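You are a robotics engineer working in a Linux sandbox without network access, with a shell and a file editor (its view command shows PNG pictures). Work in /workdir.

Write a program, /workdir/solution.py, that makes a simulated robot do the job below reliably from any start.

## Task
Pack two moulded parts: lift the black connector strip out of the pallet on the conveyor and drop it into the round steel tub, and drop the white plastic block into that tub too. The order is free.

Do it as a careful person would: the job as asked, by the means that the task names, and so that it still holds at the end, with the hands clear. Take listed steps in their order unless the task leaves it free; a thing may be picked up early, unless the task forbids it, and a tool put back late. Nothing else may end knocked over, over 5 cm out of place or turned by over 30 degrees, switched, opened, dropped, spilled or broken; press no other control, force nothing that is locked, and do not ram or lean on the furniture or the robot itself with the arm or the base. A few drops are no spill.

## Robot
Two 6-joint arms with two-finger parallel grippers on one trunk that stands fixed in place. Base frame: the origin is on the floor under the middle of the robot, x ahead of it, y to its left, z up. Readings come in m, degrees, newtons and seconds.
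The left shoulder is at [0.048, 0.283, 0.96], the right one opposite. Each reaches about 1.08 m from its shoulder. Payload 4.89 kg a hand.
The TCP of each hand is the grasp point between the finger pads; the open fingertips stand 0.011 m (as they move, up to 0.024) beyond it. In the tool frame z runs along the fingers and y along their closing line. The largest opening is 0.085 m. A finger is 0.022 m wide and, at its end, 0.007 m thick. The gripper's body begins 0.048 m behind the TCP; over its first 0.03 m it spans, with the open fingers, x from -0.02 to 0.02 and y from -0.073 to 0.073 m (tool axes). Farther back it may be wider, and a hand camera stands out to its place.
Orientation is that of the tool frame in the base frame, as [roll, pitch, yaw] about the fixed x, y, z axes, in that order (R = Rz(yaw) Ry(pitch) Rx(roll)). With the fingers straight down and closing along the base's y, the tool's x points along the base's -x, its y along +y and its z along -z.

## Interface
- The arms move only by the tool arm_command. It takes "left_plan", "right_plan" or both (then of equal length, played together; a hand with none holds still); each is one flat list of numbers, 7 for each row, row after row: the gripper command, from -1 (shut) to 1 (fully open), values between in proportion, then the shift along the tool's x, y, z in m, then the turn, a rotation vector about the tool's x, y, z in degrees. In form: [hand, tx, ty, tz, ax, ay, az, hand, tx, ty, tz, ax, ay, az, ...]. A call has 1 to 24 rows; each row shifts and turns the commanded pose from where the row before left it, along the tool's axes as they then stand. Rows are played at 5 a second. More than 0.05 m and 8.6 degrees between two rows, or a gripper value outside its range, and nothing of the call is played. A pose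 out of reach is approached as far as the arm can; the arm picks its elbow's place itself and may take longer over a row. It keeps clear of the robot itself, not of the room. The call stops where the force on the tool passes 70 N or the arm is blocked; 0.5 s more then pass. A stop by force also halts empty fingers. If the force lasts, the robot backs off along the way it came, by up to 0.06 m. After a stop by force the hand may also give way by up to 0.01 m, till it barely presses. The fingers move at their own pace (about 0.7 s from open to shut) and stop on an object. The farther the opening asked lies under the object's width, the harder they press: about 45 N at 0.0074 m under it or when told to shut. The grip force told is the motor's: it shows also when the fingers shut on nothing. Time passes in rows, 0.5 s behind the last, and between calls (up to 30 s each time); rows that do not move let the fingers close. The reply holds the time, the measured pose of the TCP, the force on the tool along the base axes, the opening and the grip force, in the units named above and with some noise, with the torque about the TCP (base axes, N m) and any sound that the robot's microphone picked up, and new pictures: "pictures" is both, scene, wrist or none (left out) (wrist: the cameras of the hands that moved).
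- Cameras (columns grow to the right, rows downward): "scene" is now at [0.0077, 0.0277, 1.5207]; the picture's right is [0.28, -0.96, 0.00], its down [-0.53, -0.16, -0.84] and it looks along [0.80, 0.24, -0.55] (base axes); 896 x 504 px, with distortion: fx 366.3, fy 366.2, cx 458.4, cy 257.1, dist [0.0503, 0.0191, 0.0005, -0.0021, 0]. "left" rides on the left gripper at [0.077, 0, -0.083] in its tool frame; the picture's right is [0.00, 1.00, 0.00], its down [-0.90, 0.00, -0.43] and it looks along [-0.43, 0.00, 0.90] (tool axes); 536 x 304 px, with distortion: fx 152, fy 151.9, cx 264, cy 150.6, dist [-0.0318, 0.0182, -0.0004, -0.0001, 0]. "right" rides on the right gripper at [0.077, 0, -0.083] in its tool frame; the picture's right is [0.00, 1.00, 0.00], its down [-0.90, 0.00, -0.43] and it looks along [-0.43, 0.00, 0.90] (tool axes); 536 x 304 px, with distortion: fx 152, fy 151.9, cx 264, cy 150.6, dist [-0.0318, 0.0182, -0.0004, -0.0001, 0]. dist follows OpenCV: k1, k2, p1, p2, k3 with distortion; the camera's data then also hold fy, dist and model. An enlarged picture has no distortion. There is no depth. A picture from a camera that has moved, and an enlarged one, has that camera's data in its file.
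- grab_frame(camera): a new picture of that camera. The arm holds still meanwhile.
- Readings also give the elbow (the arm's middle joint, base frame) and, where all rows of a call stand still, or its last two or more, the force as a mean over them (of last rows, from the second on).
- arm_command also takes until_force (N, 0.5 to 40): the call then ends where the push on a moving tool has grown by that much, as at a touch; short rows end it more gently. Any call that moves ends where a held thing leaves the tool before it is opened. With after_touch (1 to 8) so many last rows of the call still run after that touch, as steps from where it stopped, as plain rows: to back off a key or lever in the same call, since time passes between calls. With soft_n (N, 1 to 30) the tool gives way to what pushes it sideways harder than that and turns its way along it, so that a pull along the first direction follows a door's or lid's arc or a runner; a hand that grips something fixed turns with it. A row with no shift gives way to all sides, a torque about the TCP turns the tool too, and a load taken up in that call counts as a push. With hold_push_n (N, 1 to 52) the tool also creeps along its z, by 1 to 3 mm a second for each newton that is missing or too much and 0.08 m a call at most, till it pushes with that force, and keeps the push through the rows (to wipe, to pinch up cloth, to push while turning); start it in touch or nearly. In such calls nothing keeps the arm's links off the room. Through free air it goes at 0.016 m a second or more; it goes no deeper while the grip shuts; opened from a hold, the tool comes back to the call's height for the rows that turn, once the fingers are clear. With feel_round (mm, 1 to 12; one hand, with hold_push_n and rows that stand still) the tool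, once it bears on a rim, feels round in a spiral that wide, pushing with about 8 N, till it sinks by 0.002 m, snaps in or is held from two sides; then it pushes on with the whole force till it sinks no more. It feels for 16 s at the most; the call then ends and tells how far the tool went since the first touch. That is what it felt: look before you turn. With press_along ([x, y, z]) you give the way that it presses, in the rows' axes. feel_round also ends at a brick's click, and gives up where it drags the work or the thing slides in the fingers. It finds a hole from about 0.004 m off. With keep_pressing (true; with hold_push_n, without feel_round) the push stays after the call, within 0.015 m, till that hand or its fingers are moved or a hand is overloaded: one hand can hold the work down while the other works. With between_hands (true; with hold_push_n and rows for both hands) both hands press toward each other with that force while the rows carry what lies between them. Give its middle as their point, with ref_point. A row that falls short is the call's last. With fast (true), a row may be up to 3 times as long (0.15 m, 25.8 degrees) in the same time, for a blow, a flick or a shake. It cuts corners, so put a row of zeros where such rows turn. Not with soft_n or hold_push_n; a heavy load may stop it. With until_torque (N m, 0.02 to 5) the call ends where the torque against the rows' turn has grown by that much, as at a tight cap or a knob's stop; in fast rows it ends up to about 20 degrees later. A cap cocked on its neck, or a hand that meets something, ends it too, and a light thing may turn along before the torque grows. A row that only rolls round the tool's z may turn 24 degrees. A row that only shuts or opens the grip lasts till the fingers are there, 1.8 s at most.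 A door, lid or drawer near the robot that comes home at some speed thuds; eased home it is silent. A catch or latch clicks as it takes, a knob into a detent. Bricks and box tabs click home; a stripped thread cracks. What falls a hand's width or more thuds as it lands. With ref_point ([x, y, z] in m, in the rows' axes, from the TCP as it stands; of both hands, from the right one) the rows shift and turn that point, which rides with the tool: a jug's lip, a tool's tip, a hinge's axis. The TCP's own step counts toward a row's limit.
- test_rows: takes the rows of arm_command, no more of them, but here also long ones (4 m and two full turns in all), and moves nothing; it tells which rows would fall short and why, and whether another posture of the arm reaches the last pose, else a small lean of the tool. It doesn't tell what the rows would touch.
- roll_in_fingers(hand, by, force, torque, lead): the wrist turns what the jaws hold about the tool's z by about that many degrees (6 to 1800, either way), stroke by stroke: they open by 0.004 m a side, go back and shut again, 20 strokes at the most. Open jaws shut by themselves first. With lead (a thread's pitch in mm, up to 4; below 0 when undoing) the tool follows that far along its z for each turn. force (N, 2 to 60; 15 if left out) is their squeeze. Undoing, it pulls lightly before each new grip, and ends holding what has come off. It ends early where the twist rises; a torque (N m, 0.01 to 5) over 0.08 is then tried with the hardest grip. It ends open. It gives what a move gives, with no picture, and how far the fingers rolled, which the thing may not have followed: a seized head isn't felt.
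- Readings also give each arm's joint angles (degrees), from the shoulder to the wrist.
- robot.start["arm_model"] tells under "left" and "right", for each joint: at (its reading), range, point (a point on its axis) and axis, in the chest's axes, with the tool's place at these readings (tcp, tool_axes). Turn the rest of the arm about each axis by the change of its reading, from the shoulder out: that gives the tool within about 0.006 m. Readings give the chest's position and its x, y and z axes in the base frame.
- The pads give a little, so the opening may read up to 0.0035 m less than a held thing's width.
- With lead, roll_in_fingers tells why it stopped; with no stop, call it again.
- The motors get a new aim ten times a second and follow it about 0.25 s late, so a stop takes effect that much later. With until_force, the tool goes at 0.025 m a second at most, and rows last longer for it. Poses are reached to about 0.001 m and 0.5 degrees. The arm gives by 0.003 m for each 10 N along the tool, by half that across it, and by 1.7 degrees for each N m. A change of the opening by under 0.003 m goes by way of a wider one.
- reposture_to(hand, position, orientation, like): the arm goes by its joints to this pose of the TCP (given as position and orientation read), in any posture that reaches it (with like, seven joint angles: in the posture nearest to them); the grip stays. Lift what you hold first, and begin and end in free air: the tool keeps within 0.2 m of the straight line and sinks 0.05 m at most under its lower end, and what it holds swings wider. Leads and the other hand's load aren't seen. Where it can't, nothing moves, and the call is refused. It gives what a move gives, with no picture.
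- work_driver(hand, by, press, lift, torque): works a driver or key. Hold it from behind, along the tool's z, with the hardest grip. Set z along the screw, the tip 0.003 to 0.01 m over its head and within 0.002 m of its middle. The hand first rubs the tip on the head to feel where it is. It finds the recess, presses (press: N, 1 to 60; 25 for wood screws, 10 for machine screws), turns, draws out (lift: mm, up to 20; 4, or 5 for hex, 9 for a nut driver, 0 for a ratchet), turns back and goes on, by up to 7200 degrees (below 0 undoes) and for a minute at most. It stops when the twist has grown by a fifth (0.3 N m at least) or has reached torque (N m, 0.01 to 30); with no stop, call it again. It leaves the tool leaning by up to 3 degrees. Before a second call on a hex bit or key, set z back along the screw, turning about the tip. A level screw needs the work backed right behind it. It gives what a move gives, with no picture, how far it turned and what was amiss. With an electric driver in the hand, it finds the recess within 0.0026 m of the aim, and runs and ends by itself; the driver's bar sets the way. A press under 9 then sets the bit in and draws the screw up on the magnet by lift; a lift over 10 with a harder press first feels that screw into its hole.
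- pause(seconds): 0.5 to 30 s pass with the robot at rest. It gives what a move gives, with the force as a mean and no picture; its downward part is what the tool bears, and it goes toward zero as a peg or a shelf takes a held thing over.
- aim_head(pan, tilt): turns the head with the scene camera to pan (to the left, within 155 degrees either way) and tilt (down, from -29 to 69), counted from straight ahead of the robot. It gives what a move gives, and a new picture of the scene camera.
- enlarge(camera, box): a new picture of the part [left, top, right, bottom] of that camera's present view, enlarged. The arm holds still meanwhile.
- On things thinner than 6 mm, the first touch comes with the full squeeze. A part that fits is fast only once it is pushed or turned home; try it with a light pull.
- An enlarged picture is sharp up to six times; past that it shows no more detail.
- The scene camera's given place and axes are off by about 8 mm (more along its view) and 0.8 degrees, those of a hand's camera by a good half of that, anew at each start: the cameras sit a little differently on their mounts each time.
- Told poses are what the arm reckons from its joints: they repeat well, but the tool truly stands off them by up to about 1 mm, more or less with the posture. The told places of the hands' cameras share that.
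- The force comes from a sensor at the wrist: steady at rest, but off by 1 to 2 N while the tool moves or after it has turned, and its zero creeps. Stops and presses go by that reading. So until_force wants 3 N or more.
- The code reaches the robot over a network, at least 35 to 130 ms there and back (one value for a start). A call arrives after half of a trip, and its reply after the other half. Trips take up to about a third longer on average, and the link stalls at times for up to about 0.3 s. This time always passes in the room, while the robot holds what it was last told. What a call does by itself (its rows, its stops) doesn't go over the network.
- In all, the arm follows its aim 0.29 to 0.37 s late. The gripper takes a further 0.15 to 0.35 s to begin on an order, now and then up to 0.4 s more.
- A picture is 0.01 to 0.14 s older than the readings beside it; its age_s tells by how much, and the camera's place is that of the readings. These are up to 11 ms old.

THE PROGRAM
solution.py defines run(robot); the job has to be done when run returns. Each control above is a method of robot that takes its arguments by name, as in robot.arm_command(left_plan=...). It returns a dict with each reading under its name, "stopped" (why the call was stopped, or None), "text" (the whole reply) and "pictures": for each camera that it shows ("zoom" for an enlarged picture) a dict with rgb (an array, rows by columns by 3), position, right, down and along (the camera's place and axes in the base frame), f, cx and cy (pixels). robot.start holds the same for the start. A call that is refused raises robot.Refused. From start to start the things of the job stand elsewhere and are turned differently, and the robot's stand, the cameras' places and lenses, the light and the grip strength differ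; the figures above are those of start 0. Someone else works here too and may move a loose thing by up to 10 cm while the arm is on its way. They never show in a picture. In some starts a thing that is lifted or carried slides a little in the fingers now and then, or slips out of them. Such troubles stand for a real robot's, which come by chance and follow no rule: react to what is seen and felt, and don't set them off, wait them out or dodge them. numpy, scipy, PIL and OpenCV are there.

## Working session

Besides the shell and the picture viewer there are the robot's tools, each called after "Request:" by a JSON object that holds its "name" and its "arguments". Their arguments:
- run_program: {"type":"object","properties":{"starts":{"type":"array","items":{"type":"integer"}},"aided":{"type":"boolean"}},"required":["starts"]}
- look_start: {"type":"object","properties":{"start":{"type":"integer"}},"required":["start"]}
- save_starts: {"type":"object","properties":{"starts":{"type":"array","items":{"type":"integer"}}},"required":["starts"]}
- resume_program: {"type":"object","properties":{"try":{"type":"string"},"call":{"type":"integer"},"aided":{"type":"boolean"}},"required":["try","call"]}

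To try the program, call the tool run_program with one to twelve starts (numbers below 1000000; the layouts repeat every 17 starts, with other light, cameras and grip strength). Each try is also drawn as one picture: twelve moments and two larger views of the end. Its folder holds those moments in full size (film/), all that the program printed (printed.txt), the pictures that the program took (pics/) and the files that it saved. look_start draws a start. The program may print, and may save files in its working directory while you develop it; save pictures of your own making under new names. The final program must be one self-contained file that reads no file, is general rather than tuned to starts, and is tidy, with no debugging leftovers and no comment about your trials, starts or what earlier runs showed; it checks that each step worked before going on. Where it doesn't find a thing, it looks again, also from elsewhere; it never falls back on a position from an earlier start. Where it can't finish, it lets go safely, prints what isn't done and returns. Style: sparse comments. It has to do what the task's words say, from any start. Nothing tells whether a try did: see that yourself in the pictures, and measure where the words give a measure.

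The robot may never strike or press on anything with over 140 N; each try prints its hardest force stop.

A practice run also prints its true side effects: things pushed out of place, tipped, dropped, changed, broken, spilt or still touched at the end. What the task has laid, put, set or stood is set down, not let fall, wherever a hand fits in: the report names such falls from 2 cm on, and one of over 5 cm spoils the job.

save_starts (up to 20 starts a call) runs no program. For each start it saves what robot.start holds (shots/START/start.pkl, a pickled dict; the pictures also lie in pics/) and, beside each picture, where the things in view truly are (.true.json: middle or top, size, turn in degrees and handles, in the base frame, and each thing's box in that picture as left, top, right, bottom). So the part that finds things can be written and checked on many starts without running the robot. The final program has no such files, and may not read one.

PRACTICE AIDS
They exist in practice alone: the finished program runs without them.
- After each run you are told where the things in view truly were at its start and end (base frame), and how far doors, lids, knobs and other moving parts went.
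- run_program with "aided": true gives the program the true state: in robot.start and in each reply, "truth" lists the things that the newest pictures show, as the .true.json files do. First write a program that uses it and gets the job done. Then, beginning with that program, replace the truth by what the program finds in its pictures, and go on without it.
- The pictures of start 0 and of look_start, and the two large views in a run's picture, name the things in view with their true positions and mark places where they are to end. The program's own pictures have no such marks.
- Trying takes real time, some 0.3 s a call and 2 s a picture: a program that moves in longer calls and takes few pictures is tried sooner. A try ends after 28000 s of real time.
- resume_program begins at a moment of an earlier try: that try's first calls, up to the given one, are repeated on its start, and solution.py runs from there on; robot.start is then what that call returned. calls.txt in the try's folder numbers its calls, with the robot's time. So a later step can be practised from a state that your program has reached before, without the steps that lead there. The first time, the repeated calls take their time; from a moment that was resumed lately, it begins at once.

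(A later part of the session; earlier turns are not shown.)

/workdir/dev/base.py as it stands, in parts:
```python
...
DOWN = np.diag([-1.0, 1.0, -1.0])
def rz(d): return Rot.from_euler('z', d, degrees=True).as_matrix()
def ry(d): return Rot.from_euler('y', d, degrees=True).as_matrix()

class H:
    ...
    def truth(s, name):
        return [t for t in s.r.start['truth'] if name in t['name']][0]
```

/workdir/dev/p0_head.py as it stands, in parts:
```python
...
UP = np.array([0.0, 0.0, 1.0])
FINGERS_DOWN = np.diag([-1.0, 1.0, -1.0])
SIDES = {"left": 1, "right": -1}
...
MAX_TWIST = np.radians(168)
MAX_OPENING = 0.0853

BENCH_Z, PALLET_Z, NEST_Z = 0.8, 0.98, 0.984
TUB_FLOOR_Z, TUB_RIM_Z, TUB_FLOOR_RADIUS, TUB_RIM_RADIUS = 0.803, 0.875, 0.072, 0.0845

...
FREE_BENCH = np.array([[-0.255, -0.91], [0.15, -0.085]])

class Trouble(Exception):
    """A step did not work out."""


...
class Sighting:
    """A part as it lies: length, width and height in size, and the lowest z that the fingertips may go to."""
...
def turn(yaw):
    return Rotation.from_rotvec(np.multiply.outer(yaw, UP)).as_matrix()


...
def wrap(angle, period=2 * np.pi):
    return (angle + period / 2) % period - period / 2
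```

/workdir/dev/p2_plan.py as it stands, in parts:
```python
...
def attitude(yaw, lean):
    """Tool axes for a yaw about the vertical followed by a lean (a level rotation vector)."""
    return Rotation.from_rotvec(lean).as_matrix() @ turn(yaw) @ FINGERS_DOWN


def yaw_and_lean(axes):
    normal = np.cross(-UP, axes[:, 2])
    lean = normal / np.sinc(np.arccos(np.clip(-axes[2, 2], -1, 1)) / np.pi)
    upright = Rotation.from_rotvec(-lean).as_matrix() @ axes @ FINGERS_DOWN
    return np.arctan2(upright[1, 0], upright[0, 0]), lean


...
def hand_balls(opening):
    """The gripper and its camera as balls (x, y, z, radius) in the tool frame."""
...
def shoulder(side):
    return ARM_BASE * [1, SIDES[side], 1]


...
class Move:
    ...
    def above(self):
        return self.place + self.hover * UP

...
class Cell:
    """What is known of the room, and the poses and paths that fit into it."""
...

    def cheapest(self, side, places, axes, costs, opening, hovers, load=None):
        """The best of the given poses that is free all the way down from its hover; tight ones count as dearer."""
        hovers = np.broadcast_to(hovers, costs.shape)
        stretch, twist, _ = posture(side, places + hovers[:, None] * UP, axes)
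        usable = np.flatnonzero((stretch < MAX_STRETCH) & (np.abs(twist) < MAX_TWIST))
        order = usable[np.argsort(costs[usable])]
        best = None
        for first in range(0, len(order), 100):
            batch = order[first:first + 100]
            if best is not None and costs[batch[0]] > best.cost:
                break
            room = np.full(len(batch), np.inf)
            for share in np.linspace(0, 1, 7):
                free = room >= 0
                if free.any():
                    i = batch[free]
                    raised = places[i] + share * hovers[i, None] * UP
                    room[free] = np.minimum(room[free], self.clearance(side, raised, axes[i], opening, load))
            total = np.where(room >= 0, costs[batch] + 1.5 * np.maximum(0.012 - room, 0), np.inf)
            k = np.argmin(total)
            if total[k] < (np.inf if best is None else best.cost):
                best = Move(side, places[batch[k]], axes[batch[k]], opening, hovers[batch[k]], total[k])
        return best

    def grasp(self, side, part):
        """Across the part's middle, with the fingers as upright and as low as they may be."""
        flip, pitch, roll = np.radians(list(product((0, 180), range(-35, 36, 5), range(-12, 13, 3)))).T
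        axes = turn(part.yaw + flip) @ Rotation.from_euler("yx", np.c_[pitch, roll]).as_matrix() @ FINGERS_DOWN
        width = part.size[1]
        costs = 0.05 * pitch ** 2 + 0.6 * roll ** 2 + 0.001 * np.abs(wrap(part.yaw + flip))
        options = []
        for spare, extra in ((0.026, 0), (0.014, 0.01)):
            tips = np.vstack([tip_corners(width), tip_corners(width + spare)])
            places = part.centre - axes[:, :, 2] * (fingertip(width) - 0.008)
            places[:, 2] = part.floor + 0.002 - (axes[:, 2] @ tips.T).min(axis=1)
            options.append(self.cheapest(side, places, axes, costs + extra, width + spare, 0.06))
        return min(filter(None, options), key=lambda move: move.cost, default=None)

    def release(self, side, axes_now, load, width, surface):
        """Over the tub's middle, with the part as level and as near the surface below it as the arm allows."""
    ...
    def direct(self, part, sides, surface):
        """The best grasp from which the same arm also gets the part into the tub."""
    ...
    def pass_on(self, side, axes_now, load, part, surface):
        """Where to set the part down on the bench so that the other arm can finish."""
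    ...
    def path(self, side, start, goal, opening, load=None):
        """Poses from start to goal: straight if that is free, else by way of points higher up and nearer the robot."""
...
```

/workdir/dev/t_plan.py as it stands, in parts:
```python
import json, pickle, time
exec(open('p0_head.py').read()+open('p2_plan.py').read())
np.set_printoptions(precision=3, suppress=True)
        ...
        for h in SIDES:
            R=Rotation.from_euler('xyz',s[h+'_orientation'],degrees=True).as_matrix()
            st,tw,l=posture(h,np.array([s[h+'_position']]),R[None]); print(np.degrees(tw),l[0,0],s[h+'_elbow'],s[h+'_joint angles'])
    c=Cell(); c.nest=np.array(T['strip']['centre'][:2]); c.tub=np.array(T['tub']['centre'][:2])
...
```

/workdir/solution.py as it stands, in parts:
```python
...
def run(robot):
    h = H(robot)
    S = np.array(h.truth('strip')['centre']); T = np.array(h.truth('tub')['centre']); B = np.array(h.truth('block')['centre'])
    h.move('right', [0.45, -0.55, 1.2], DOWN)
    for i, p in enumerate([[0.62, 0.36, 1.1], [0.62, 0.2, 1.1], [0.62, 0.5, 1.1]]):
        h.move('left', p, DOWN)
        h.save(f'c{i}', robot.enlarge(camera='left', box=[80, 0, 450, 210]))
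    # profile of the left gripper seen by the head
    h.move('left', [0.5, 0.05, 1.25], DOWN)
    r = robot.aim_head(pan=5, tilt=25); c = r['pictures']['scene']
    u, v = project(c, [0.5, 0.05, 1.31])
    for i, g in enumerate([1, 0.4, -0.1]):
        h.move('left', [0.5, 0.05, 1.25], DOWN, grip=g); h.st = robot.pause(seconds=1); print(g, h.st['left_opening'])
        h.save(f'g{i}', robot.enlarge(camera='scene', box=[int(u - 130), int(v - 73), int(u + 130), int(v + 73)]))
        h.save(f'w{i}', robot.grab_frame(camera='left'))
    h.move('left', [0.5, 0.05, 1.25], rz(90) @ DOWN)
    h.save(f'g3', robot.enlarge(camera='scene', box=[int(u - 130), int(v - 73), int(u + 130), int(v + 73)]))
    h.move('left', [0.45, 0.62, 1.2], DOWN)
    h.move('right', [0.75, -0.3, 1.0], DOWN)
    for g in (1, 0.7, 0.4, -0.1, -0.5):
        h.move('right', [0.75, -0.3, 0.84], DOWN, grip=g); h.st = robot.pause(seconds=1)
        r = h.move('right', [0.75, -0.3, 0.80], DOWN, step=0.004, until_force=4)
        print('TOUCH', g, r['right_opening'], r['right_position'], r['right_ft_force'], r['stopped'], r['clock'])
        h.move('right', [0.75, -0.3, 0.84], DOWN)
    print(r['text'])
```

```bash
cd /workdir/dev; python3 - <<'EOF'
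s=open('p2_plan.py').read()
s=s.replace("costs = 0.05 * pitch ** 2 + 0.6 * roll ** 2 + 0.001","costs = 0.02 * np.abs(pitch) + 0.05 * np.abs(roll) + 0.4 * roll ** 2 + 0.001")
s=s.replace('''    def grasp(self, side, part):''','''    def viewpoint(self, side, target, load=None):
        """A pose from which the hand's camera looks down at the target, past the fingers."""
        outward = np.arctan2(*(target - shoulder(side))[1::-1])
        spin, lean, ahead, distance = np.array(list(product(
            np.radians([0, -30, 30]), np.radians([0, 8, 16, 24, 32, 40]), np.radians([5, 15, 25]),
            (0.2, 0.24, 0.28) if target[2] > 0.9 else (0.28, 0.32, 0.36)))).T
        axes = attitude(outward + spin, -lean[:, None] * turn(outward)[:, 1])
        seen_at = CAMERA_PLACE + distance[:, None] * np.c_[-np.sin(ahead), 0 * ahead, np.cos(ahead)]
        places = target - np.einsum("nij,nj->ni", axes, seen_at)
        costs = 0.03 * (lean + ahead) ** 2 + 0.01 * np.abs(spin) + 0.1 * distance + (places[:, 2] < 0.96)
        return self.cheapest(side, places, axes, costs, MAX_OPENING, 0.0, load, comfort=0.05)

    def grasp(self, side, part):''')
s=s.replace("hovers, load=None):\n        \"\"\"The best","hovers, load=None, comfort=0.012):\n        \"\"\"The best").replace("np.maximum(0.012 - room, 0)","np.maximum(comfort - room, 0)")
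open('p2_plan.py','w').write(s)
s=open('p0_head.py').read()
s=s.replace("MAX_OPENING = 0.0853\n","MAX_OPENING = 0.0853\nCAMERA_PLACE = np.array([0.077, 0.0, -0.083])\nPARK = np.array([0.45, 0.6, 1.2])\n")
s=s.replace('''class Trouble(''','''@dataclass(frozen=True)
class Part:
    name: str
    size: tuple


BLOCK = Part("white block", (0.103, 0.05, 0.022))
STRIP = Part("connector strip", (0.088, 0.03, 0.015))


class Trouble(''')
open('p0_head.py','w').write(s)
EOF
cat > p1_vision.py <<'EOF'
# ---------------------------------------------------------------- vision

def project(camera, points):
    rays = points - np.asarray(camera["position"])
    depth = np.maximum(rays @ camera["along"], 1e-3)
    x, y = np.clip(rays @ camera["right"] / depth, -3, 3), np.clip(rays @ camera["down"] / depth, -3, 3)
    k1, k2, p1, p2, k3 = camera.get("dist", np.zeros(5))
    r2 = x * x + y * y
    scale = 1 + r2 * (k1 + r2 * (k2 + r2 * k3))
    x, y = x * scale + 2 * p1 * x * y + p2 * (r2 + 2 * x * x), y * scale + p1 * (r2 + 2 * y * y) + 2 * p2 * x * y
    return camera["cx"] + camera["f"] * x, camera["cy"] + camera.get("fy", camera["f"]) * y


EOF
cat > p3_job.py <<'EOF'
# ---------------------------------------------------------------- acting

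class Body:
    """The robot's controls, in the base frame."""

    def __init__(self, robot):
        self.robot, self.reading = robot, robot.start
        self.grip = dict.fromkeys(SIDES, 1.0)
        self.head = None

    def pose(self, side):
        angles = self.reading[side + "_orientation"]
        return np.array(self.reading[side + "_position"]), Rotation.from_euler("xyz", angles, degrees=True).as_matrix()

    def opening(self, side):
        return self.reading[side + "_opening"]

    def play(self, side, rows, **options):
        """Plays the rows and tells whether all of them ran."""
        for first in range(0, len(rows), 24):
            plan = [float(value) for row in rows[first:first + 24] for value in (self.grip[side], *row)]
            self.reading = self.robot.arm_command(**{side + "_plan": plan}, **options)
            if self.reading["stopped"]:
                return False
        return True

    def follow(self, side, poses, **options):
        place, axes = self.pose(side)
        rows = []
        for next_place, next_axes in poses:
            rows.append([*(next_place - place) @ axes, *Rotation.from_matrix(axes.T @ next_axes).as_rotvec(True)])
            place, axes = next_place, next_axes
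        return self.play(side, rows, **options) and np.linalg.norm(self.pose(side)[0] - place) < 0.01

    def straight(self, side, place, **options):
        start, axes = self.pose(side)
        count = int(np.linalg.norm(place - start) / 0.015) + 1
        return self.follow(side, [(p, axes) for p in np.linspace(start, place, count + 1)[1:]], **options)

    def set_fingers(self, side, opening):
        grip = 2 * min(opening / MAX_OPENING, 1) - 1
        if abs(grip - self.grip[side]) > 0.05:
            self.grip[side] = grip
            self.play(side, [np.zeros(6)])

    def hand_view(self, side):
        camera = self.robot.grab_frame(camera=side)["pictures"][side]
        place, axes = self.pose(side)
        balls = hand_balls(self.opening(side))[4:]
        return dict(camera, hand=np.c_[place + balls[:, :3] @ axes.T, balls[:, 3]])

    def head_view(self, target, half_width):
        if self.head is None:
            self.reading = self.robot.aim_head(pan=0, tilt=35)
            self.head = self.reading["pictures"]["scene"]
        size = np.array(self.head["rgb"].shape[1::-1])
        half = size * min(0.5, half_width * self.head["f"] / np.linalg.norm(target - self.head["position"]) / size[0])
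        middle = np.clip(project(self.head, target), half, size - half)
        box = [int(value) for value in (*(middle - half), *(middle + half))]
        return self.robot.enlarge(camera="scene", box=box)["pictures"]["zoom"]


@dataclass
class Holding:
    part: Part
    seen: Sighting
    grasp: Move


class Job:
    def __init__(self, robot):
        self.body, self.cell = Body(robot), Cell()
        self.held = None
        self.last_seen = {}
        self.packed = {}

    # moving

    def load(self, side):
        return self.held.grasp.load(self.held.seen) if self.held and self.held.grasp.side == side else None

    def check_hold(self):
        if self.held and self.body.opening(self.held.grasp.side) < self.held.seen.size[1] - 0.008:
            held, self.held = self.held, None
            self.last_seen[held.part] = np.array([*self.body.pose(held.grasp.side)[0][:2], BENCH_Z])
            raise Trouble(f"the {held.part.name} slipped out of the fingers")

    def travel(self, side, place, axes):
        poses = self.cell.path(side, self.body.pose(side), (place, axes), self.body.opening(side), self.load(side))
        arrived = self.body.follow(side, poses)
        self.check_hold()
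        if not arrived:
            raise Trouble(f"the {side} arm did not get through: {self.body.reading['stopped']}")

    def park(self, side):
        place = PARK * [1, SIDES[side], 1]
        if np.linalg.norm(self.body.pose(side)[0] - place) > 0.02:
            self.travel(side, place, FINGERS_DOWN)

    def go_above(self, move):
        self.park("left" if move.side == "right" else "right")
        self.travel(move.side, move.above(), move.axes)

    # finding

    def look_at(self, target):
        sides = [self.held.grasp.side] if self.held else SIDES
        moves = list(filter(None, (self.cell.viewpoint(side, target, self.load(side)) for side in sides)))
        if not moves:
            return None
        move = min(moves, key=lambda m: m.cost + 0.02 * np.linalg.norm(m.place - self.body.pose(m.side)[0]))
        self.go_above(move)
        if not self.held:
            self.body.set_fingers(move.side, MAX_OPENING)
        return self.body.hand_view(move.side)

    def glance(self, target, half_width):
        """A picture from the head, with the free arms out of its way."""
        for side in SIDES:
            if self.load(side) is None:
                self.park(side)
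        return self.body.head_view(target, half_width)

    def bench_spots(self, z):
        low, high = FREE_BENCH + self.cell.nest
        return [np.array([(low[0] + high[0]) / 2, y, z]) for y in np.linspace(high[1] - 0.12, low[1] + 0.12, 3)]

    def find_nest(self):
        """The strip in its pallet, which also tells where the fixtures stand."""
        spots = [np.array([0.85, y, NEST_Z]) for y in (0.3, 0.55, 0.05, -0.2)]

        def leads():
            for spot in spots:
                seen = find_strip_on_pallet(self.glance(spot, 0.26), spot, 0.25)
                if seen:
                    self.cell.nest = seen.centre[:2]
                    yield seen.centre
            yield from spots[:3]

        for lead in leads():
            view = self.look_at(lead)
            seen = view and find_strip_on_pallet(view, lead, 0.15)
            if seen:
                self.cell.nest, self.last_seen[STRIP] = seen.centre[:2], seen.centre
                return
            self.cell.nest = None
        raise Trouble("the pallet with the strip was not found")

    def update_tub(self, view, near, radius=0.16):
        found = view and find_tub(view, near, radius)
        if found:
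            self.cell.tub = found.centre[:2]
        return bool(found)

    def locate_tub(self):
        """Looks for the tub and returns the hand's picture of it."""
        spots = self.bench_spots(TUB_RIM_Z)

        def leads():
            if self.cell.tub is not None:
                yield np.array([*self.cell.tub, TUB_RIM_Z])
            seen = find_tub(self.glance(spots[1], 0.5), spots[1], 0.45)
            if seen:
                yield seen.centre
            yield from spots

        for lead in leads():
            view = self.look_at(lead - 0.04 * UP)
            if self.update_tub(view, lead, 0.2):
                return view
        raise Trouble("the tub was not found")

    def locate(self, part):
        spots = self.bench_spots(BENCH_Z)

        def leads():
            if part in self.last_seen:
                yield self.last_seen[part]
            seen = find_part(self.glance(spots[1], 0.5), part, spots[1], 0.45, self.cell)
            if seen:
                yield seen.centre
            yield np.array([*self.cell.tub, BENCH_Z])
            yield np.array([*self.cell.nest, NEST_Z])
            yield from spots

        for lead in leads():
            view = self.look_at(lead)
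            self.update_tub(view, self.cell.tub)
            seen = view and find_part(view, part, lead, 0.2, self.cell)
            if seen:
                self.last_seen[part] = seen.centre
                return seen
        raise Trouble(f"the {part.name} was not found")

    def in_tub(self, seen):
        return np.linalg.norm(seen.centre[:2] - self.cell.tub) < TUB_FLOOR_RADIUS and seen.centre[2] < TUB_RIM_Z

    def surface(self):
        """The height of what the next part comes to lie on in the tub."""
        return TUB_FLOOR_Z + max((part.size[2] for part in self.packed), default=0)

    # handling

    def choose_grasp(self, seen, side=None):
        grasp = side and self.cell.direct(seen, [side], self.surface())
        grasp = grasp or self.cell.direct(seen, SIDES, self.surface())
        options = [grasp] if grasp else filter(None, (self.cell.grasp(s, seen) for s in SIDES))
        return min(options, key=lambda move: move.cost, default=None)

    def pick(self, part, seen):
        grasp = None
        for _ in range(5):
            grasp = self.choose_grasp(seen, grasp and grasp.side)
            if grasp is None:
                raise Trouble(f"no hand gets at the {part.name}")
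            self.go_above(grasp)
            self.body.set_fingers(grasp.side, grasp.opening)
            view = self.body.hand_view(grasp.side)
            before, seen = seen, find_part(view, part, seen.centre, 0.13, self.cell)
            if seen is None:
                raise Trouble(f"the {part.name} is no longer where it was")
            self.last_seen[part] = seen.centre
            if np.linalg.norm(seen.centre - before.centre) < 0.003 and abs(wrap(seen.yaw - before.yaw, np.pi)) < 0.04:
                break
        else:
            raise Trouble(f"the {part.name} could not be made out well enough")

        side = grasp.side
        if self.body.straight(side, grasp.place, until_force=6):
            self.body.set_fingers(side, 0)
            if abs(self.body.opening(side) - seen.size[1] + 0.001) < 0.005:
                self.held = Holding(part, seen, grasp)
                lifted = self.body.straight(side, grasp.above(), until_force=15)
                self.check_hold()
                if not lifted:
                    raise Trouble(f"the {part.name} does not come free")
                return
            self.body.set_fingers(side, grasp.opening)
        self.body.straight(side, grasp.above())
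        raise Trouble(f"the fingers missed the {part.name}")

    def lower_and_open(self, move, slack):
        """Goes down till the pose or a touch, and lets go unless the touch came more than slack too early."""
        self.body.straight(move.side, move.place, until_force=5)
        down = self.body.pose(move.side)[0][2] - move.place[2] < slack
        try:
            self.check_hold()
            if down:
                self.body.set_fingers(move.side, move.opening)
                self.held = None
        finally:
            self.body.straight(move.side, move.above())
        return down

    def deliver(self):
        """Lets the held part go in the tub, or sets it down for the other arm. Tells which of the two it was."""
        part, seen, side = self.held.part, self.held.seen, self.held.grasp.side
        load = self.load(side)
        for _ in range(6):
            move = self.cell.release(side, self.body.pose(side)[1], load, seen.size[1], self.surface())
            if move is None:
                move, laid = self.cell.pass_on(side, self.held.grasp.axes, load, seen, self.surface())
                if move is None:
                    raise Trouble("neither arm gets to the tub")
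                self.go_above(move)
                self.last_seen[part] = laid.centre
                if self.lower_and_open(move, 0.015):
                    return False
                self.locate_tub()
                continue
            self.go_above(move)
            aimed_at = self.cell.tub
            if not self.update_tub(self.body.hand_view(side), aimed_at):
                self.locate_tub()
            elif np.linalg.norm(self.cell.tub - aimed_at) < 0.004:
                if self.lower_and_open(move, TUB_RIM_Z - 0.025 - self.surface()):
                    self.last_seen[part] = np.array([*self.cell.tub, BENCH_Z])
                    return True
        raise Trouble(f"the {part.name} could not be lowered into the tub")

    def put_back(self):
        """Sets a part that is still held down where it was taken."""
        if self.held:
            grasp = self.held.grasp
            self.go_above(grasp)
            self.lower_and_open(grasp, np.inf)

    def pack(self, part):
        for _ in range(8):
            try:
                self.put_back()
                seen = self.locate(part)
                if self.in_tub(seen):
                    self.packed[part] = seen
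                    return
                self.pick(part, seen)
                self.deliver()
            except Trouble as trouble:
                print(f"{part.name}: {trouble}")

    def run(self):
        try:
            self.find_nest()
            self.locate_tub()
            for part in (BLOCK, STRIP):
                self.pack(part)
        except Trouble as trouble:
            print(trouble)
        self.put_back()
        for side in SIDES:
            self.park(side)
        for part in (BLOCK, STRIP):
            print(f"{part.name}:", "in the tub" if part in self.packed else "NOT in the tub")


def run(robot):
    Job(robot).run()
EOF
cat > d_truth.py <<'EOF'


# dev: truth in place of vision
import pickle
_known = {}
def _note(rep):
    for t in rep.get("truth", []) or []:
        _known[t["name"].split()[-1]] = t
def _sight(t):
    c = np.array(t["centre"]); z0, z1 = t["foot_top_z"]
    size = np.array(t["size"])
    return Sighting(c, np.radians(t["yaw"]), size, NEST_Z if abs(z0 - 0.98) < 0.002 else z0)
_n = [0]
def _log(kind, view, **kw):
    _n[0] += 1
    pickle.dump(dict(kind=kind, view=view, truth=dict(_known), **kw), open(f"v{_n[0]:02d}.pkl", "wb"))
def find_tub(view, near, radius):
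    _log("tub", view, near=near, radius=radius)
    s = _sight(_known["tub"]); s.centre[2] = TUB_RIM_Z; return s
def find_strip_on_pallet(view, near, radius):
    _log("nest", view, near=near, radius=radius)
    return _sight(_known["strip"])
def find_part(view, part, near, radius, cell):
    _log(part.name.split()[-1], view, near=near, radius=radius, nest=cell.nest, tub=cell.tub)
    return _sight(_known[part.name.split()[-1]])
class _Spy:
    def __init__(s, r): s.r = r; s.start = r.start; s.Refused = r.Refused; _note(r.start)
    def __getattr__(s, n):
        def call(**kw):
            rep = getattr(s.r, n)(**kw); _note(rep)
            if n == "arm_command":
                h = "left" if "left_plan" in kw else "right"
                print("  ", rep["clock"], h[0], len(kw[h + "_plan"]) // 7, rep[h + "_position"], rep[h + "_opening"], rep[h + "_ft_force"], rep["stopped"] or "", [l for l in rep["text"].split("\n") if "sound" in l or "heard" in l])
            return rep
        return call
def run(robot):
    Job(_Spy(robot)).run()
EOF
cat p0_head.py p1_vision.py p2_plan.py p3_job.py d_truth.py > ../solution.py; python3 -c "exec(open('../solution.py').read())"; python3 t_plan.py | tail -3
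```

```text
14 l z=0.824 yaw=-55 lean=10 ty=0 c=0.004 -> l z=0.833 yaw=-55 lean=12 ty=-1 c=0.024 | l z=1.009 yaw=0 lean=0 ty=0 c=0.009 -> l z=0.859 yaw=45 lean=0 ty=0 c=0.013 0.4s
15 r z=0.823 yaw=-36 lean=0 ty=0 c=0.001 -> r z=0.830 yaw=-36 lean=0 ty=0 c=0.022 | l z=1.009 yaw=0 lean=0 ty=0 c=0.009 -> l z=0.859 yaw=30 lean=0 ty=0 c=0.013 0.3s
16 r z=0.823 yaw=-69 lean=0 ty=0 c=0.001 -> r z=0.830 yaw=-69 lean=0 ty=0 c=0.022 | l z=1.010 yaw=0 lean=5 ty=0 c=0.010 -> l z=0.863 yaw=0 lean=12 ty=-10 c=0.015 0.3s
```

Request:
{"name": "run_program", "arguments": {"starts": [0,6], "aided": true}}

```text
start 0: the program ran to its end; ended at 178 s after 95 calls; force stops 0; side effects: none; picture: runs/004_start0/film.png
truly, at the start (base frame, m): connector strip middle [0.893, 0.391, 0.987], turned -180.0 degrees; steel rinse tub middle [0.84, 0.108, 0.838], turned 173.0 degrees; white nylon block middle [0.914, -0.08, 0.811], turned 164.0 degrees
truly, at the end (base frame, m): connector strip middle [0.839, 0.11, 0.811], turned 179.0 degrees; steel rinse tub middle [0.84, 0.109, 0.838], turned 175.0 degrees; white nylon block middle [0.876, -0.019, 0.811], turned 162.0 degrees; pressure knob middle [0.725, 0.685, 0.878], turned to 120.0 degrees (shut 0.0, open 240.0)
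truly, parts that move: pressure knob turns from 0 (shut) to 240 (open) degrees: 120 at the start, 120 to 120 on the way, 120 at the end; emergency stop slides from 0 (shut) to 8 (open) mm: 0 at the start, 0 to 0 on the way, 0 at the end; speed dial turns from 0 (shut) to 180 (open) degrees: 90 at the start, 90 to 90 on the way, 90 at the end; index pin switch turns from 0 (shut) to 90 (open) degrees: 0 at the start, 0 to 0 on the way, 0 at the end; air valve turns from 0 (shut) to 90 (open) degrees: 90 at the start, 90 to 90 on the way, 90 at the end; belt direction switch turns from 0 (shut) to 90 (open) degrees: 90 at the start, 90 to 90 on the way, 90 at the end
ged by as much as was asked; the commanded pose now lies on the row's line, as far along as the tool got []
   108.5 r 4 [0.8763, -0.0213, 0.8873] 0.0645 [0.0, -0.1, -0.4]  []
white block: the fingers missed the white block
   111.2 r 10 [0.8726, -0.0206, 1.0146] 0.0645 [-1.2, 0.1, 0.1]  []
   112.5 r 1 [0.8725, -0.0206, 1.0149] 0.0853 [-1.3, 0.3, -0.3]  []
   115.4 r 10 [0.876, -0.0215, 0.8894] 0.0853 [-0.2, 0.0, -0.6]  []
   116.7 r 1 [0.876, -0.0215, 0.8894] 0.064 [0.0, -0.7, 0.0]  []
   120.1 r 4 [0.8772, -0.0218, 0.8337] 0.064 [0.1, -0.1, -0.1] stopped in row 4 (right hand): the force on the tool changed by as much as was asked; the commanded pose now lies on the row's line, as far along as the tool got []
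   121.6 r 4 [0.8752, -0.0216, 0.8896] 0.064 [0.3, -0.3, -0.1]  []
white block: the fingers missed the white block
   124.3 r 10 [0.8735, -0.0208, 1.0136] 0.064 [-0.9, 1.1, 0.4]  []
   125.7 r 1 [0.8733, -0.0208, 1.0138] 0.0853 [-1.5, 0.8, 0.3]  []
   128.5 r 10 [0.8769, -0.0216, 0.8887] 0.0853 [-0.2, 0.0, 0.4]  []
   129.8 r 1 [0.8766, -0.0217, 0.888] 0.0645 [-0.3, 0.3, 0.2]  []
   133.0 r 4 [0.8771, -0.0206, 0.8383] 0.0645 [-0.7, -1.0, 2.0] stopped in row 4 (right hand): the force on the tool changed by as much as was asked; the commanded pose now lies on the row's line, as far along as the tool got []
   134.6 r 4 [0.8758, -0.0213, 0.8879] 0.064 [0.5, -0.1, -0.6]  []
white block: the fingers missed the white block
   140.1 r 24 [0.4986, -0.5342, 1.1667] 0.0645 [-0.2, 0.3, -0.1]  []
   141.4 r 3 [0.4506, -0.5993, 1.2023] 0.0645 [-0.5, 0.5, -0.2]  []
   145.7 l 18 [0.9181, 0.3895, 1.115] 0.0853 [-1.1, -0.6, -0.8]  []
   147.4 l 4 [0.8933, 0.3909, 1.0698] 0.0853 [-0.1, -0.5, 0.1]  []
   148.9 l 1 [0.893, 0.3911, 1.0691] 0.0565 [-0.1, -0.7, -0.6]  []
   152.1 l 4 [0.8927, 0.3911, 1.0091] 0.0565 [-0.1, 0.7, 0.1]  []
   153.9 l 1 [0.8927, 0.3911, 1.0092] 0.03 [-0.3, 0.2, 0.3]  []
   157.0 l 4 [0.8934, 0.3912, 1.069] 0.03 [0.5, -0.1, -0.5]  []
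   160.4 l 13 [0.8405, 0.1092, 0.9344] 0.03 [0.2, 0.0, -0.3]  []
   165.1 l 7 [0.8389, 0.1095, 0.8365] 0.03 [0.0, 0.1, 0.1]  []
   166.4 l 1 [0.8388, 0.1095, 0.8363] 0.0415 [0.1, 0.0, 0.3]  []
   168.5 l 7 [0.8399, 0.1087, 0.9348] 0.0415 [-0.3, -0.1, 0.2]  []
   170.3 l 5 [0.8633, 0.0998, 1.0016] 0.0415 [-0.7, -0.3, -0.3]  []
   172.5 l 1 [0.8633, 0.0997, 1.0016] 0.0853 [-0.6, -0.4, -0.2]  []
   178.1 l 24 [0.4512, 0.6002, 1.2009] 0.0853 [0.4, -0.2, 0.5]  []
white block: NOT in the tub
connector strip: in the tub

start 6: the program ran to its end; ended at 143 s after 64 calls; force stops 0; side effects: none; picture: runs/004_start6/film.png
truly, at the start (base frame, m): connector strip middle [0.893, 0.391, 0.987], turned -180.0 degrees; steel rinse tub middle [0.945, 0.194, 0.838], turned -25.0 degrees; white nylon block middle [0.962, -0.145, 0.811], turned -143.0 degrees
truly, at the end (base frame, m): connector strip middle [0.945, 0.194, 0.833], turned -120.0 degrees; steel rinse tub middle [0.945, 0.194, 0.838], turned -25.0 degrees; white nylon block middle [0.944, 0.195, 0.815], turned 120.0 degrees; pressure knob middle [0.725, 0.685, 0.878], turned to 120.0 degrees (shut 0.0, open 240.0)
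truly, parts that move: pressure knob turns from 0 (shut) to 240 (open) degrees: 120 at the start, 120 to 120 on the way, 120 at the end; emergency stop slides from 0 (shut) to 8 (open) mm: 0 at the start, 0 to 0 on the way, 0 at the end; speed dial turns from 0 (shut) to 180 (open) degrees: 90 at the start, 90 to 90 on the way, 90 at the end; index pin switch turns from 0 (shut) to 90 (open) degrees: 0 at the start, 0 to 0 on the way, 0 at the end; belt direction switch turns from 0 (shut) to 90 (open) degrees: 90 at the start, 90 to 90 on the way, 90 at the end; air valve turns from 0 (shut) to 90 (open) degrees: 90 at the start, 90 to 90 on the way, 90 at the end
4 [0.9599, -0.1458, 0.8233] 0.076 [-0.1, -0.3, 0.5]  []
   42.9 r 1 [0.9599, -0.1459, 0.8236] 0.05 [0.1, -0.5, 0.7]  []
   46.0 r 5 [0.9604, -0.1465, 0.884] 0.05 [-0.5, 0.2, -1.2]  []
   51.6 r 24 [0.7201, 0.0105, 0.8737] 0.05 [-2.0, -2.8, 0.9]  []
   54.2 r 4 [0.7206, 0.0116, 0.8248] 0.05 [-1.0, 0.3, -1.1]  []
   55.5 r 1 [0.7206, 0.0116, 0.8249] 0.0664 [-1.1, -0.1, -0.1]  []
   57.0 r 4 [0.7205, 0.0118, 0.8742] 0.0664 [-0.3, 0.3, -0.5]  []
   62.2 r 23 [0.7624, 0.0384, 1.0071] 0.0664 [1.2, 2.9, -3.2]  []
   63.5 r 1 [0.7624, 0.0384, 1.0071] 0.0852 [1.1, 3.0, -3.1]  []
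   69.2 r 24 [0.4759, -0.5491, 1.1839] 0.0852 [2.3, 4.9, -3.8]  []
   70.2 r 2 [0.4516, -0.5999, 1.1989] 0.0852 [2.0, 5.1, -3.6]  []
white block: no free way for the left arm
   76.0 l 24 [0.7511, 0.0095, 1.0162] 0.0852 [-0.2, -0.6, -0.8]  []
   76.9 l 1 [0.7639, -0.0155, 1.0088] 0.0852 [-0.1, 0.6, -0.5]  []
   79.2 l 7 [0.7214, 0.0116, 0.8842] 0.0852 [-0.1, -0.5, 0.0]  []
   80.4 l 1 [0.7219, 0.0117, 0.884] 0.0764 [-0.2, -0.4, -0.7]  []
   83.5 l 4 [0.721, 0.0115, 0.8236] 0.0764 [1.0, 0.6, 0.1]  []
   85.6 l 1 [0.721, 0.0115, 0.8237] 0.05 [0.2, 1.0, 0.5]  []
   88.7 l 5 [0.7204, 0.012, 0.8843] 0.05 [-0.6, -0.4, -1.5]  []
   93.8 l 22 [0.9435, 0.1973, 0.9303] 0.05 [1.9, -1.1, -3.6]  []
   98.5 l 7 [0.9434, 0.1955, 0.833] 0.05 [0.7, 0.8, -0.9]  []
   99.9 l 1 [0.9433, 0.1956, 0.833] 0.0624 [0.6, 0.2, 0.3]  []
   102.0 l 7 [0.9434, 0.1969, 0.9308] 0.0624 [0.3, 1.0, -0.5]  []
   107.1 l 22 [0.9421, 0.1959, 1.0022] 0.0624 [-1.9, 0.4, 1.4]  []
   108.5 l 1 [0.9421, 0.1959, 1.0032] 0.0852 [-1.7, 0.6, 0.9]  []
   111.1 l 9 [0.9177, 0.3899, 1.1142] 0.0852 [-1.0, -0.3, 1.0]  []
   112.7 l 4 [0.8926, 0.3906, 1.0698] 0.0852 [-1.2, 0.2, 2.4]  []
   114.2 l 1 [0.8926, 0.3911, 1.0693] 0.0564 [-1.6, 0.3, 1.9]  []
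   117.3 l 5 [0.8932, 0.3911, 1.0096] 0.0564 [0.1, 0.2, 0.5]  []
   119.3 l 1 [0.893, 0.391, 1.0096] 0.03 [0.8, 0.3, -0.3]  []
   122.4 l 4 [0.8929, 0.3909, 1.0684] 0.03 [0.0, -0.2, -0.4]  []
   126.1 l 15 [0.9431, 0.1942, 0.937] 0.03 [0.0, 0.3, -1.0]  []
   129.9 l 6 [0.9431, 0.1958, 0.8601] 0.03 [0.6, -0.3, -0.2]  []
   131.2 l 1 [0.943, 0.1957, 0.8601] 0.042 [0.5, -0.1, 0.4]  []
   133.0 l 6 [0.9427, 0.1947, 0.9363] 0.042 [0.0, -0.1, -0.3]  []
   136.3 l 13 [0.9417, 0.1952, 1.0026] 0.042 [-0.8, -0.7, 0.4]  []
   137.8 l 1 [0.9417, 0.1952, 1.0028] 0.0852 [-1.1, -0.3, 0.7]  []
   143.3 l 23 [0.4501, 0.6014, 1.1983] 0.0852 [-1.3, -0.7, 0.7]  []
white block: in the tub
connector strip: in the tub
```

```bash
cd /workdir; sed -n 1,32p runs/004_start0/printed.txt | cut -c1-130; cat > dev/lsv.py <<'EOF'
import sys,glob,pickle
for f in sorted(glob.glob(sys.argv[1]+'/v*.pkl')):
    d=pickle.load(open(f,'rb')); print(f[-7:-4],d['kind'],d['view']['rgb'].shape[1],{k:v['centre'] for k,v in d['truth'].items() if k in('block','tub','strip')})
EOF
python3 dev/lsv.py runs/004_start0 | head -12
```

```text
   3.3 l 13 [0.4492, 0.6006, 1.2002] 0.0853 [0.3, -0.5, -0.4]  []
   7.8 r 19 [0.4505, -0.5994, 1.2016] 0.0853 [-0.1, 0.4, -0.1]  []
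   13.5 l 18 [0.9184, 0.3907, 1.115] 0.0853 [-0.5, -0.9, -0.1]  []
   17.9 l 18 [0.4502, 0.6018, 1.1979] 0.0853 [0.0, -0.4, -0.3]  []
   23.3 l 23 [0.8626, 0.0991, 1.0339] 0.0853 [-0.4, -0.8, 0.1]  []
   28.7 l 23 [0.4523, 0.6017, 1.2011] 0.0853 [0.3, -0.1, -0.4]  []
   34.3 r 24 [0.8922, -0.1035, 1.0215] 0.0853 [-0.3, 0.1, 0.1]  []
   35.2 r 1 [0.9112, -0.0815, 1.0138] 0.0853 [-0.5, 0.2, 0.0]  []
   37.8 r 8 [0.9136, -0.0803, 0.8841] 0.0853 [1.1, -0.2, -0.1]  []
   39.1 r 1 [0.9138, -0.0803, 0.8834] 0.0765 [1.3, -0.1, 0.0]  []
   42.2 r 4 [0.9135, -0.0789, 0.8365] 0.0765 [-0.6, -0.9, 1.7] stopped in row 4 (right hand): the force on the tool changed by as 
   43.7 r 4 [0.9124, -0.0811, 0.8826] 0.076 [0.3, -0.3, -0.7]  []
white block: the fingers missed the white block
   46.0 r 8 [0.9106, -0.0804, 1.0138] 0.0765 [-2.5, 0.5, 0.2]  []
   47.4 r 1 [0.9118, -0.0803, 1.014] 0.0853 [-1.9, 0.8, 0.0]  []
   50.1 r 9 [0.8756, -0.0215, 0.8881] 0.0853 [-0.6, 0.7, -0.1]  []
   51.6 r 1 [0.8757, -0.0215, 0.8881] 0.0645 [-0.7, 0.0, -0.1]  []
   54.8 r 4 [0.8766, -0.0209, 0.8382] 0.0645 [0.4, -0.1, 0.6] stopped in row 4 (right hand): the force on the tool changed by as m
   56.3 r 4 [0.8765, -0.0212, 0.8881] 0.0645 [0.4, 0.3, -0.7]  []
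white block: the fingers missed the white block
   59.1 r 10 [0.8731, -0.0205, 1.0139] 0.0645 [-1.2, 1.2, 0.4]  []
   60.4 r 1 [0.873, -0.0204, 1.0139] 0.0853 [-1.0, 1.1, 0.0]  []
   63.5 r 10 [0.8768, -0.0207, 0.8887] 0.0853 [0.0, 0.1, 0.3]  []
   65.0 r 1 [0.8766, -0.0208, 0.8879] 0.0645 [0.2, 0.1, -0.4]  []
   68.1 r 4 [0.8772, -0.021, 0.8382] 0.0645 [-0.3, -0.7, 0.9] stopped in row 4 (right hand): the force on the tool changed by as m
   69.6 r 4 [0.8759, -0.0213, 0.8883] 0.0645 [0.3, 0.3, -0.8]  []
white block: the fingers missed the white block
   72.3 r 10 [0.8725, -0.0208, 1.0135] 0.0645 [-1.2, 0.4, 0.6]  []
   73.6 r 1 [0.8724, -0.0209, 1.0137] 0.0853 [-1.1, 0.3, 0.7]  []
   76.5 r 10 [0.8769, -0.0212, 0.8885] 0.0853 [0.2, 0.1, 0.5]  []
   77.8 r 1 [0.8767, -0.0213, 0.8881] 0.0645 [0.2, 0.3, -0.1]  []
   81.0 r 4 [0.8771, -0.0212, 0.8381] 0.0645 [1.5, 0.7, 1.7] stopped in row 4 (right hand): the force on the tool changed by as mu
v01 nest 896 {'strip': [0.893, 0.391, 0.987], 'tub': [0.84, 0.108, 0.838], 'block': [0.914, -0.08, 0.811]}
v02 nest 536 {'strip': [0.893, 0.391, 0.987], 'tub': [0.84, 0.108, 0.838], 'block': [0.914, -0.08, 0.811]}
v03 tub 896 {'strip': [0.893, 0.391, 0.987], 'tub': [0.84, 0.108, 0.838], 'block': [0.914, -0.08, 0.811]}
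v04 tub 536 {'strip': [0.893, 0.391, 0.987], 'tub': [0.84, 0.108, 0.838], 'block': [0.914, -0.08, 0.811]}
v05 block 896 {'strip': [0.893, 0.391, 0.987], 'tub': [0.84, 0.108, 0.838], 'block': [0.914, -0.08, 0.811]}
v06 tub 536 {'strip': [0.893, 0.391, 0.987], 'tub': [0.84, 0.108, 0.838], 'block': [0.914, -0.08, 0.811]}
v07 block 536 {'strip': [0.893, 0.391, 0.987], 'tub': [0.84, 0.108, 0.838], 'block': [0.914, -0.08, 0.811]}
v08 block 536 {'strip': [0.893, 0.391, 0.987], 'tub': [0.84, 0.108, 0.838], 'block': [0.914, -0.08, 0.811]}
v09 tub 536 {'strip': [0.893, 0.391, 0.987], 'tub': [0.84, 0.108, 0.838], 'block': [0.876, -0.019, 0.811]}
v10 block 536 {'strip': [0.893, 0.391, 0.987], 'tub': [0.84, 0.108, 0.838], 'block': [0.876, -0.019, 0.811]}
v11 block 536 {'strip': [0.893, 0.391, 0.987], 'tub': [0.84, 0.108, 0.838], 'block': [0.876, -0.019, 0.811]}
v12 tub 536 {'strip': [0.893, 0.391, 0.987], 'tub': [0.84, 0.108, 0.838], 'block': [0.876, -0.019, 0.811]}
```

View /workdir/runs/004_start0/film.png

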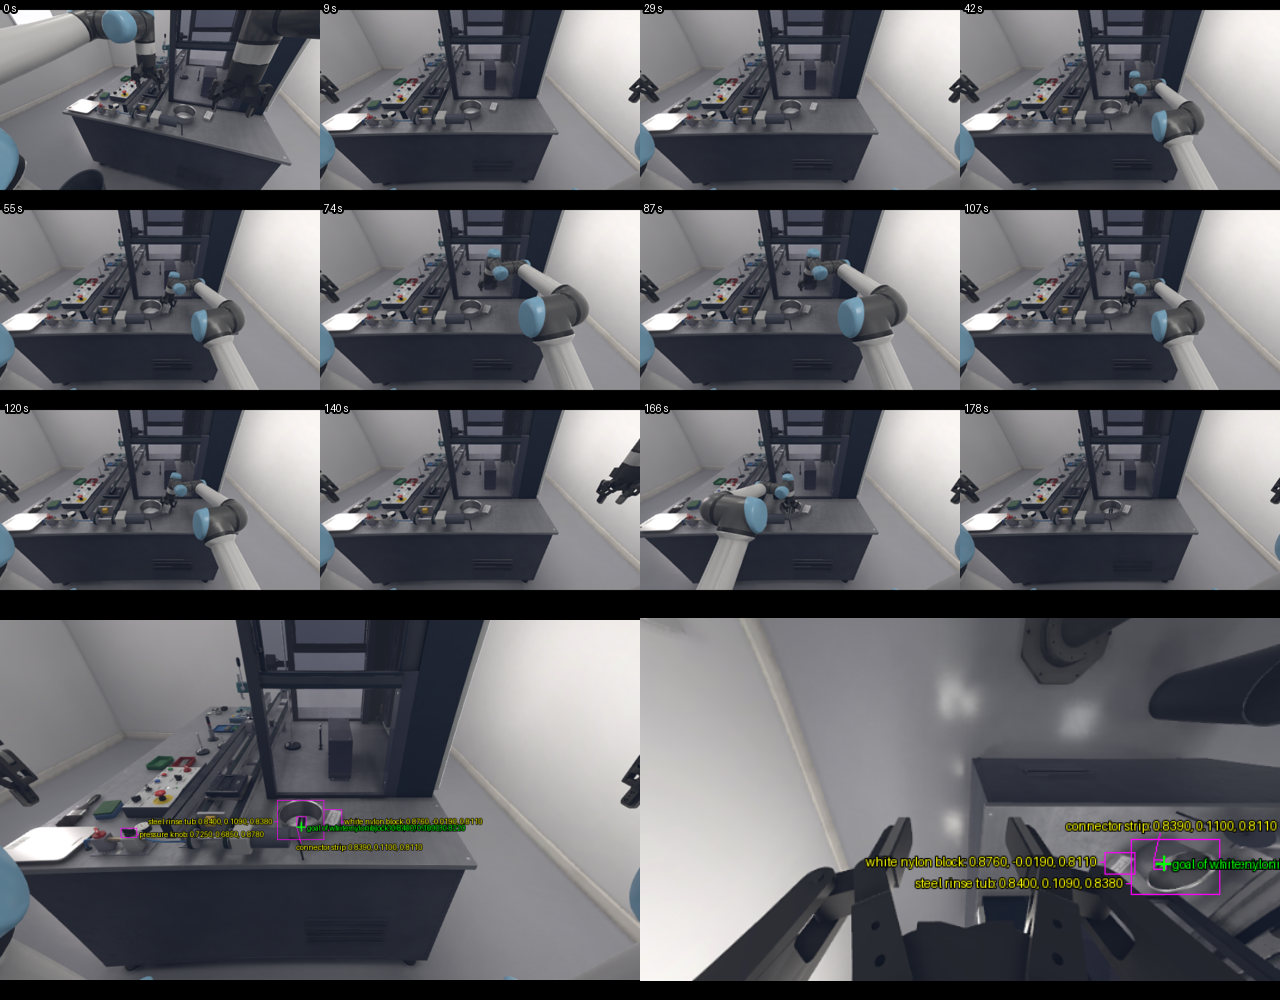

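```bash
cd /workdir/dev; cat > t1.py <<'EOF'
import pickle
exec(open('p0_head.py').read()+open('p1_vision.py').read()+open('p2_plan.py').read())
np.set_printoptions(precision=4, suppress=True,linewidth=150)
L=lambda n:pickle.load(open(f'../runs/004_start0/v{n:02d}.pkl','rb'))
c=Cell(); c.nest=np.array([.893,.391]); c.tub=np.array([.84,.108])
t=L(11)['truth']['block']; print(t)
p=Sighting(np.array(t['centre']),np.radians(t['yaw']),np.array(t['size']),.8)
g=c.direct(p,SIDES,.803); print(g, np.degrees(yaw_and_lean(g.axes)[1]))
b=hand_balls(g.opening)
for z in (0.838,g.place[2]):
    P=np.array([.877,-.0211,z])+b[:,:3]@g.axes.T; d=c.distance(P)-b[:,3]; k=np.argsort(d)[:3]; print(z,d[k],b[k],P[k])
ims=[cv2.resize(L(n)['view']['rgb'][...,::-1],None,fx=1.5,fy=1.5,interpolation=cv2.INTER_CUBIC) for n in (8,11)]
cv2.imwrite('../pics/a.png',np.hstack(ims))
EOF
python3 t1.py
```

```text
{'name': 'white nylon block', 'centre': [0.876, -0.019, 0.811], 'size': [0.103, 0.05, 0.022], 'yaw': 162.0, 'tilt': 0, 'foot_top_z': [0.8, 0.822]}
Move(side='right', place=array([ 0.8764, -0.0212,  0.8282]), axes=array([[-0.9517,  0.3052, -0.0347],
       [ 0.2949,  0.9393,  0.1751],
       [ 0.0861,  0.1564, -0.9839]]), opening=np.float64(0.064), hover=np.float64(0.06), cost=np.float64(0.04747153363170026)) [10.0891  2.0008 -0.    ]
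0.838 [0.0034 0.0104 0.0104] [[ 0.      0.045  -0.0323  0.015 ]
 [ 0.004   0.039   0.0037  0.008 ]
 [ 0.004   0.039  -0.0123  0.008 ]] [[0.8919 0.0155 0.8768]
 [0.885  0.0174 0.8408]
 [0.8855 0.0146 0.8565]]
0.8281593728459217 [0.0037 0.0072 0.012 ] [[ 0.      0.045  -0.0323  0.015 ]
 [ 0.      0.049  -0.0522  0.0157]
 [ 0.004   0.039   0.0037  0.008 ]] [[0.8919 0.0155 0.867 ]
 [0.8938 0.0158 0.8872]
 [0.885  0.0174 0.831 ]]
```

View /workdir/pics/a.png

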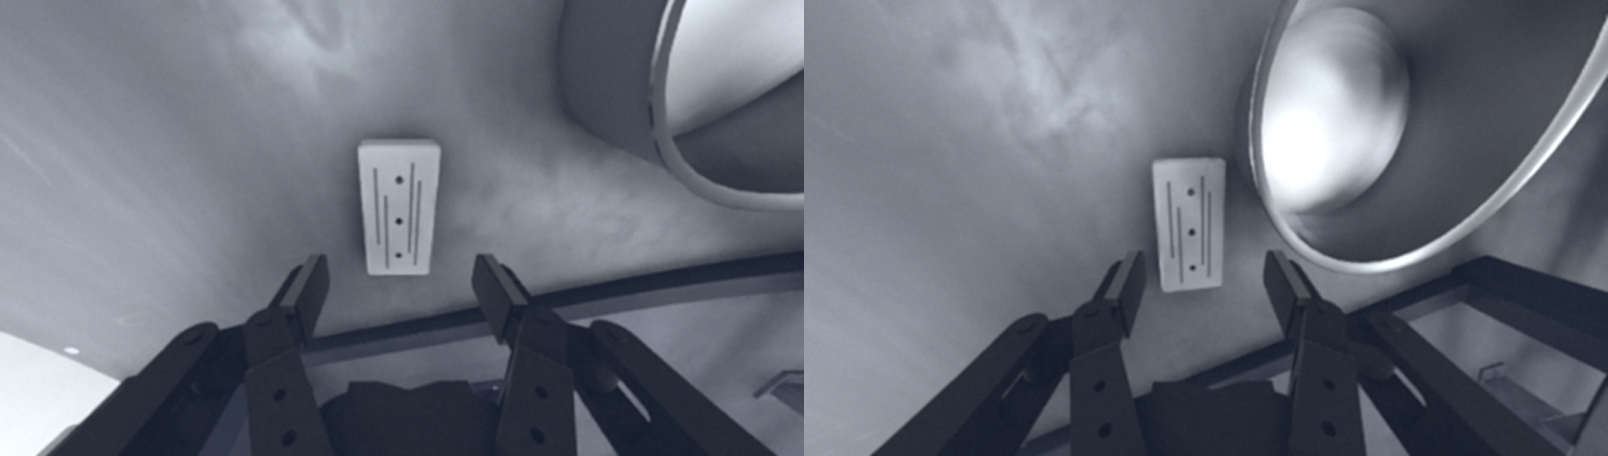

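```bash
cd /workdir; cat dev/base.py > solution.py; cat >> solution.py <<'EOF'

def run(robot):
    h = H(robot)
    t = h.truth('block'); B = np.array(t['centre'])
    R = rz(t['yaw']) @ DOWN
    def show():
        r = robot.grab_frame(camera='right'); print('NOW', [(t['centre'], t['yaw'], t['tilt']) for t in r['truth'] if 'block' in t['name']])
        return np.array([t['centre'] for t in r['truth'] if 'block' in t['name']][0])
    h.move('right', B + [0, 0, 0.15], R, grip=-0.5)
    for force, d, RR, g in ((4, [-0.04, 0, 0], R, -0.5), (10, [0, -0.04, 0], R, -0.5), (8, [0.04, 0, 0], ry(20) @ R, -0.5), (8, [0, 0.04, 0], ry(-20) @ R, -0.9)):
        h.move('right', B + [0, 0, 0.06], RR, grip=g); B = show()
        off = -RR[:, 2] * 0.024 * [1, 1, 0]
        h.move('right', B + off + [0, 0, 0.05], RR)
        r = h.move('right', B + off + [0, 0, 0.025], RR, step=0.005, until_force=4)
        p, _ = h.pose('right')
        r = h.move('right', p + d, RR, step=0.004, hold_push_n=force, press_along=[float(v) for v in RR.T @ [0, 0, -1]]); print(r['right_ft_force'], r['clock'])
        p, _ = h.pose('right')
        h.move('right', p + [0, 0, 0.04], RR); B = show()
EOF
```

```text
(no output)
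```

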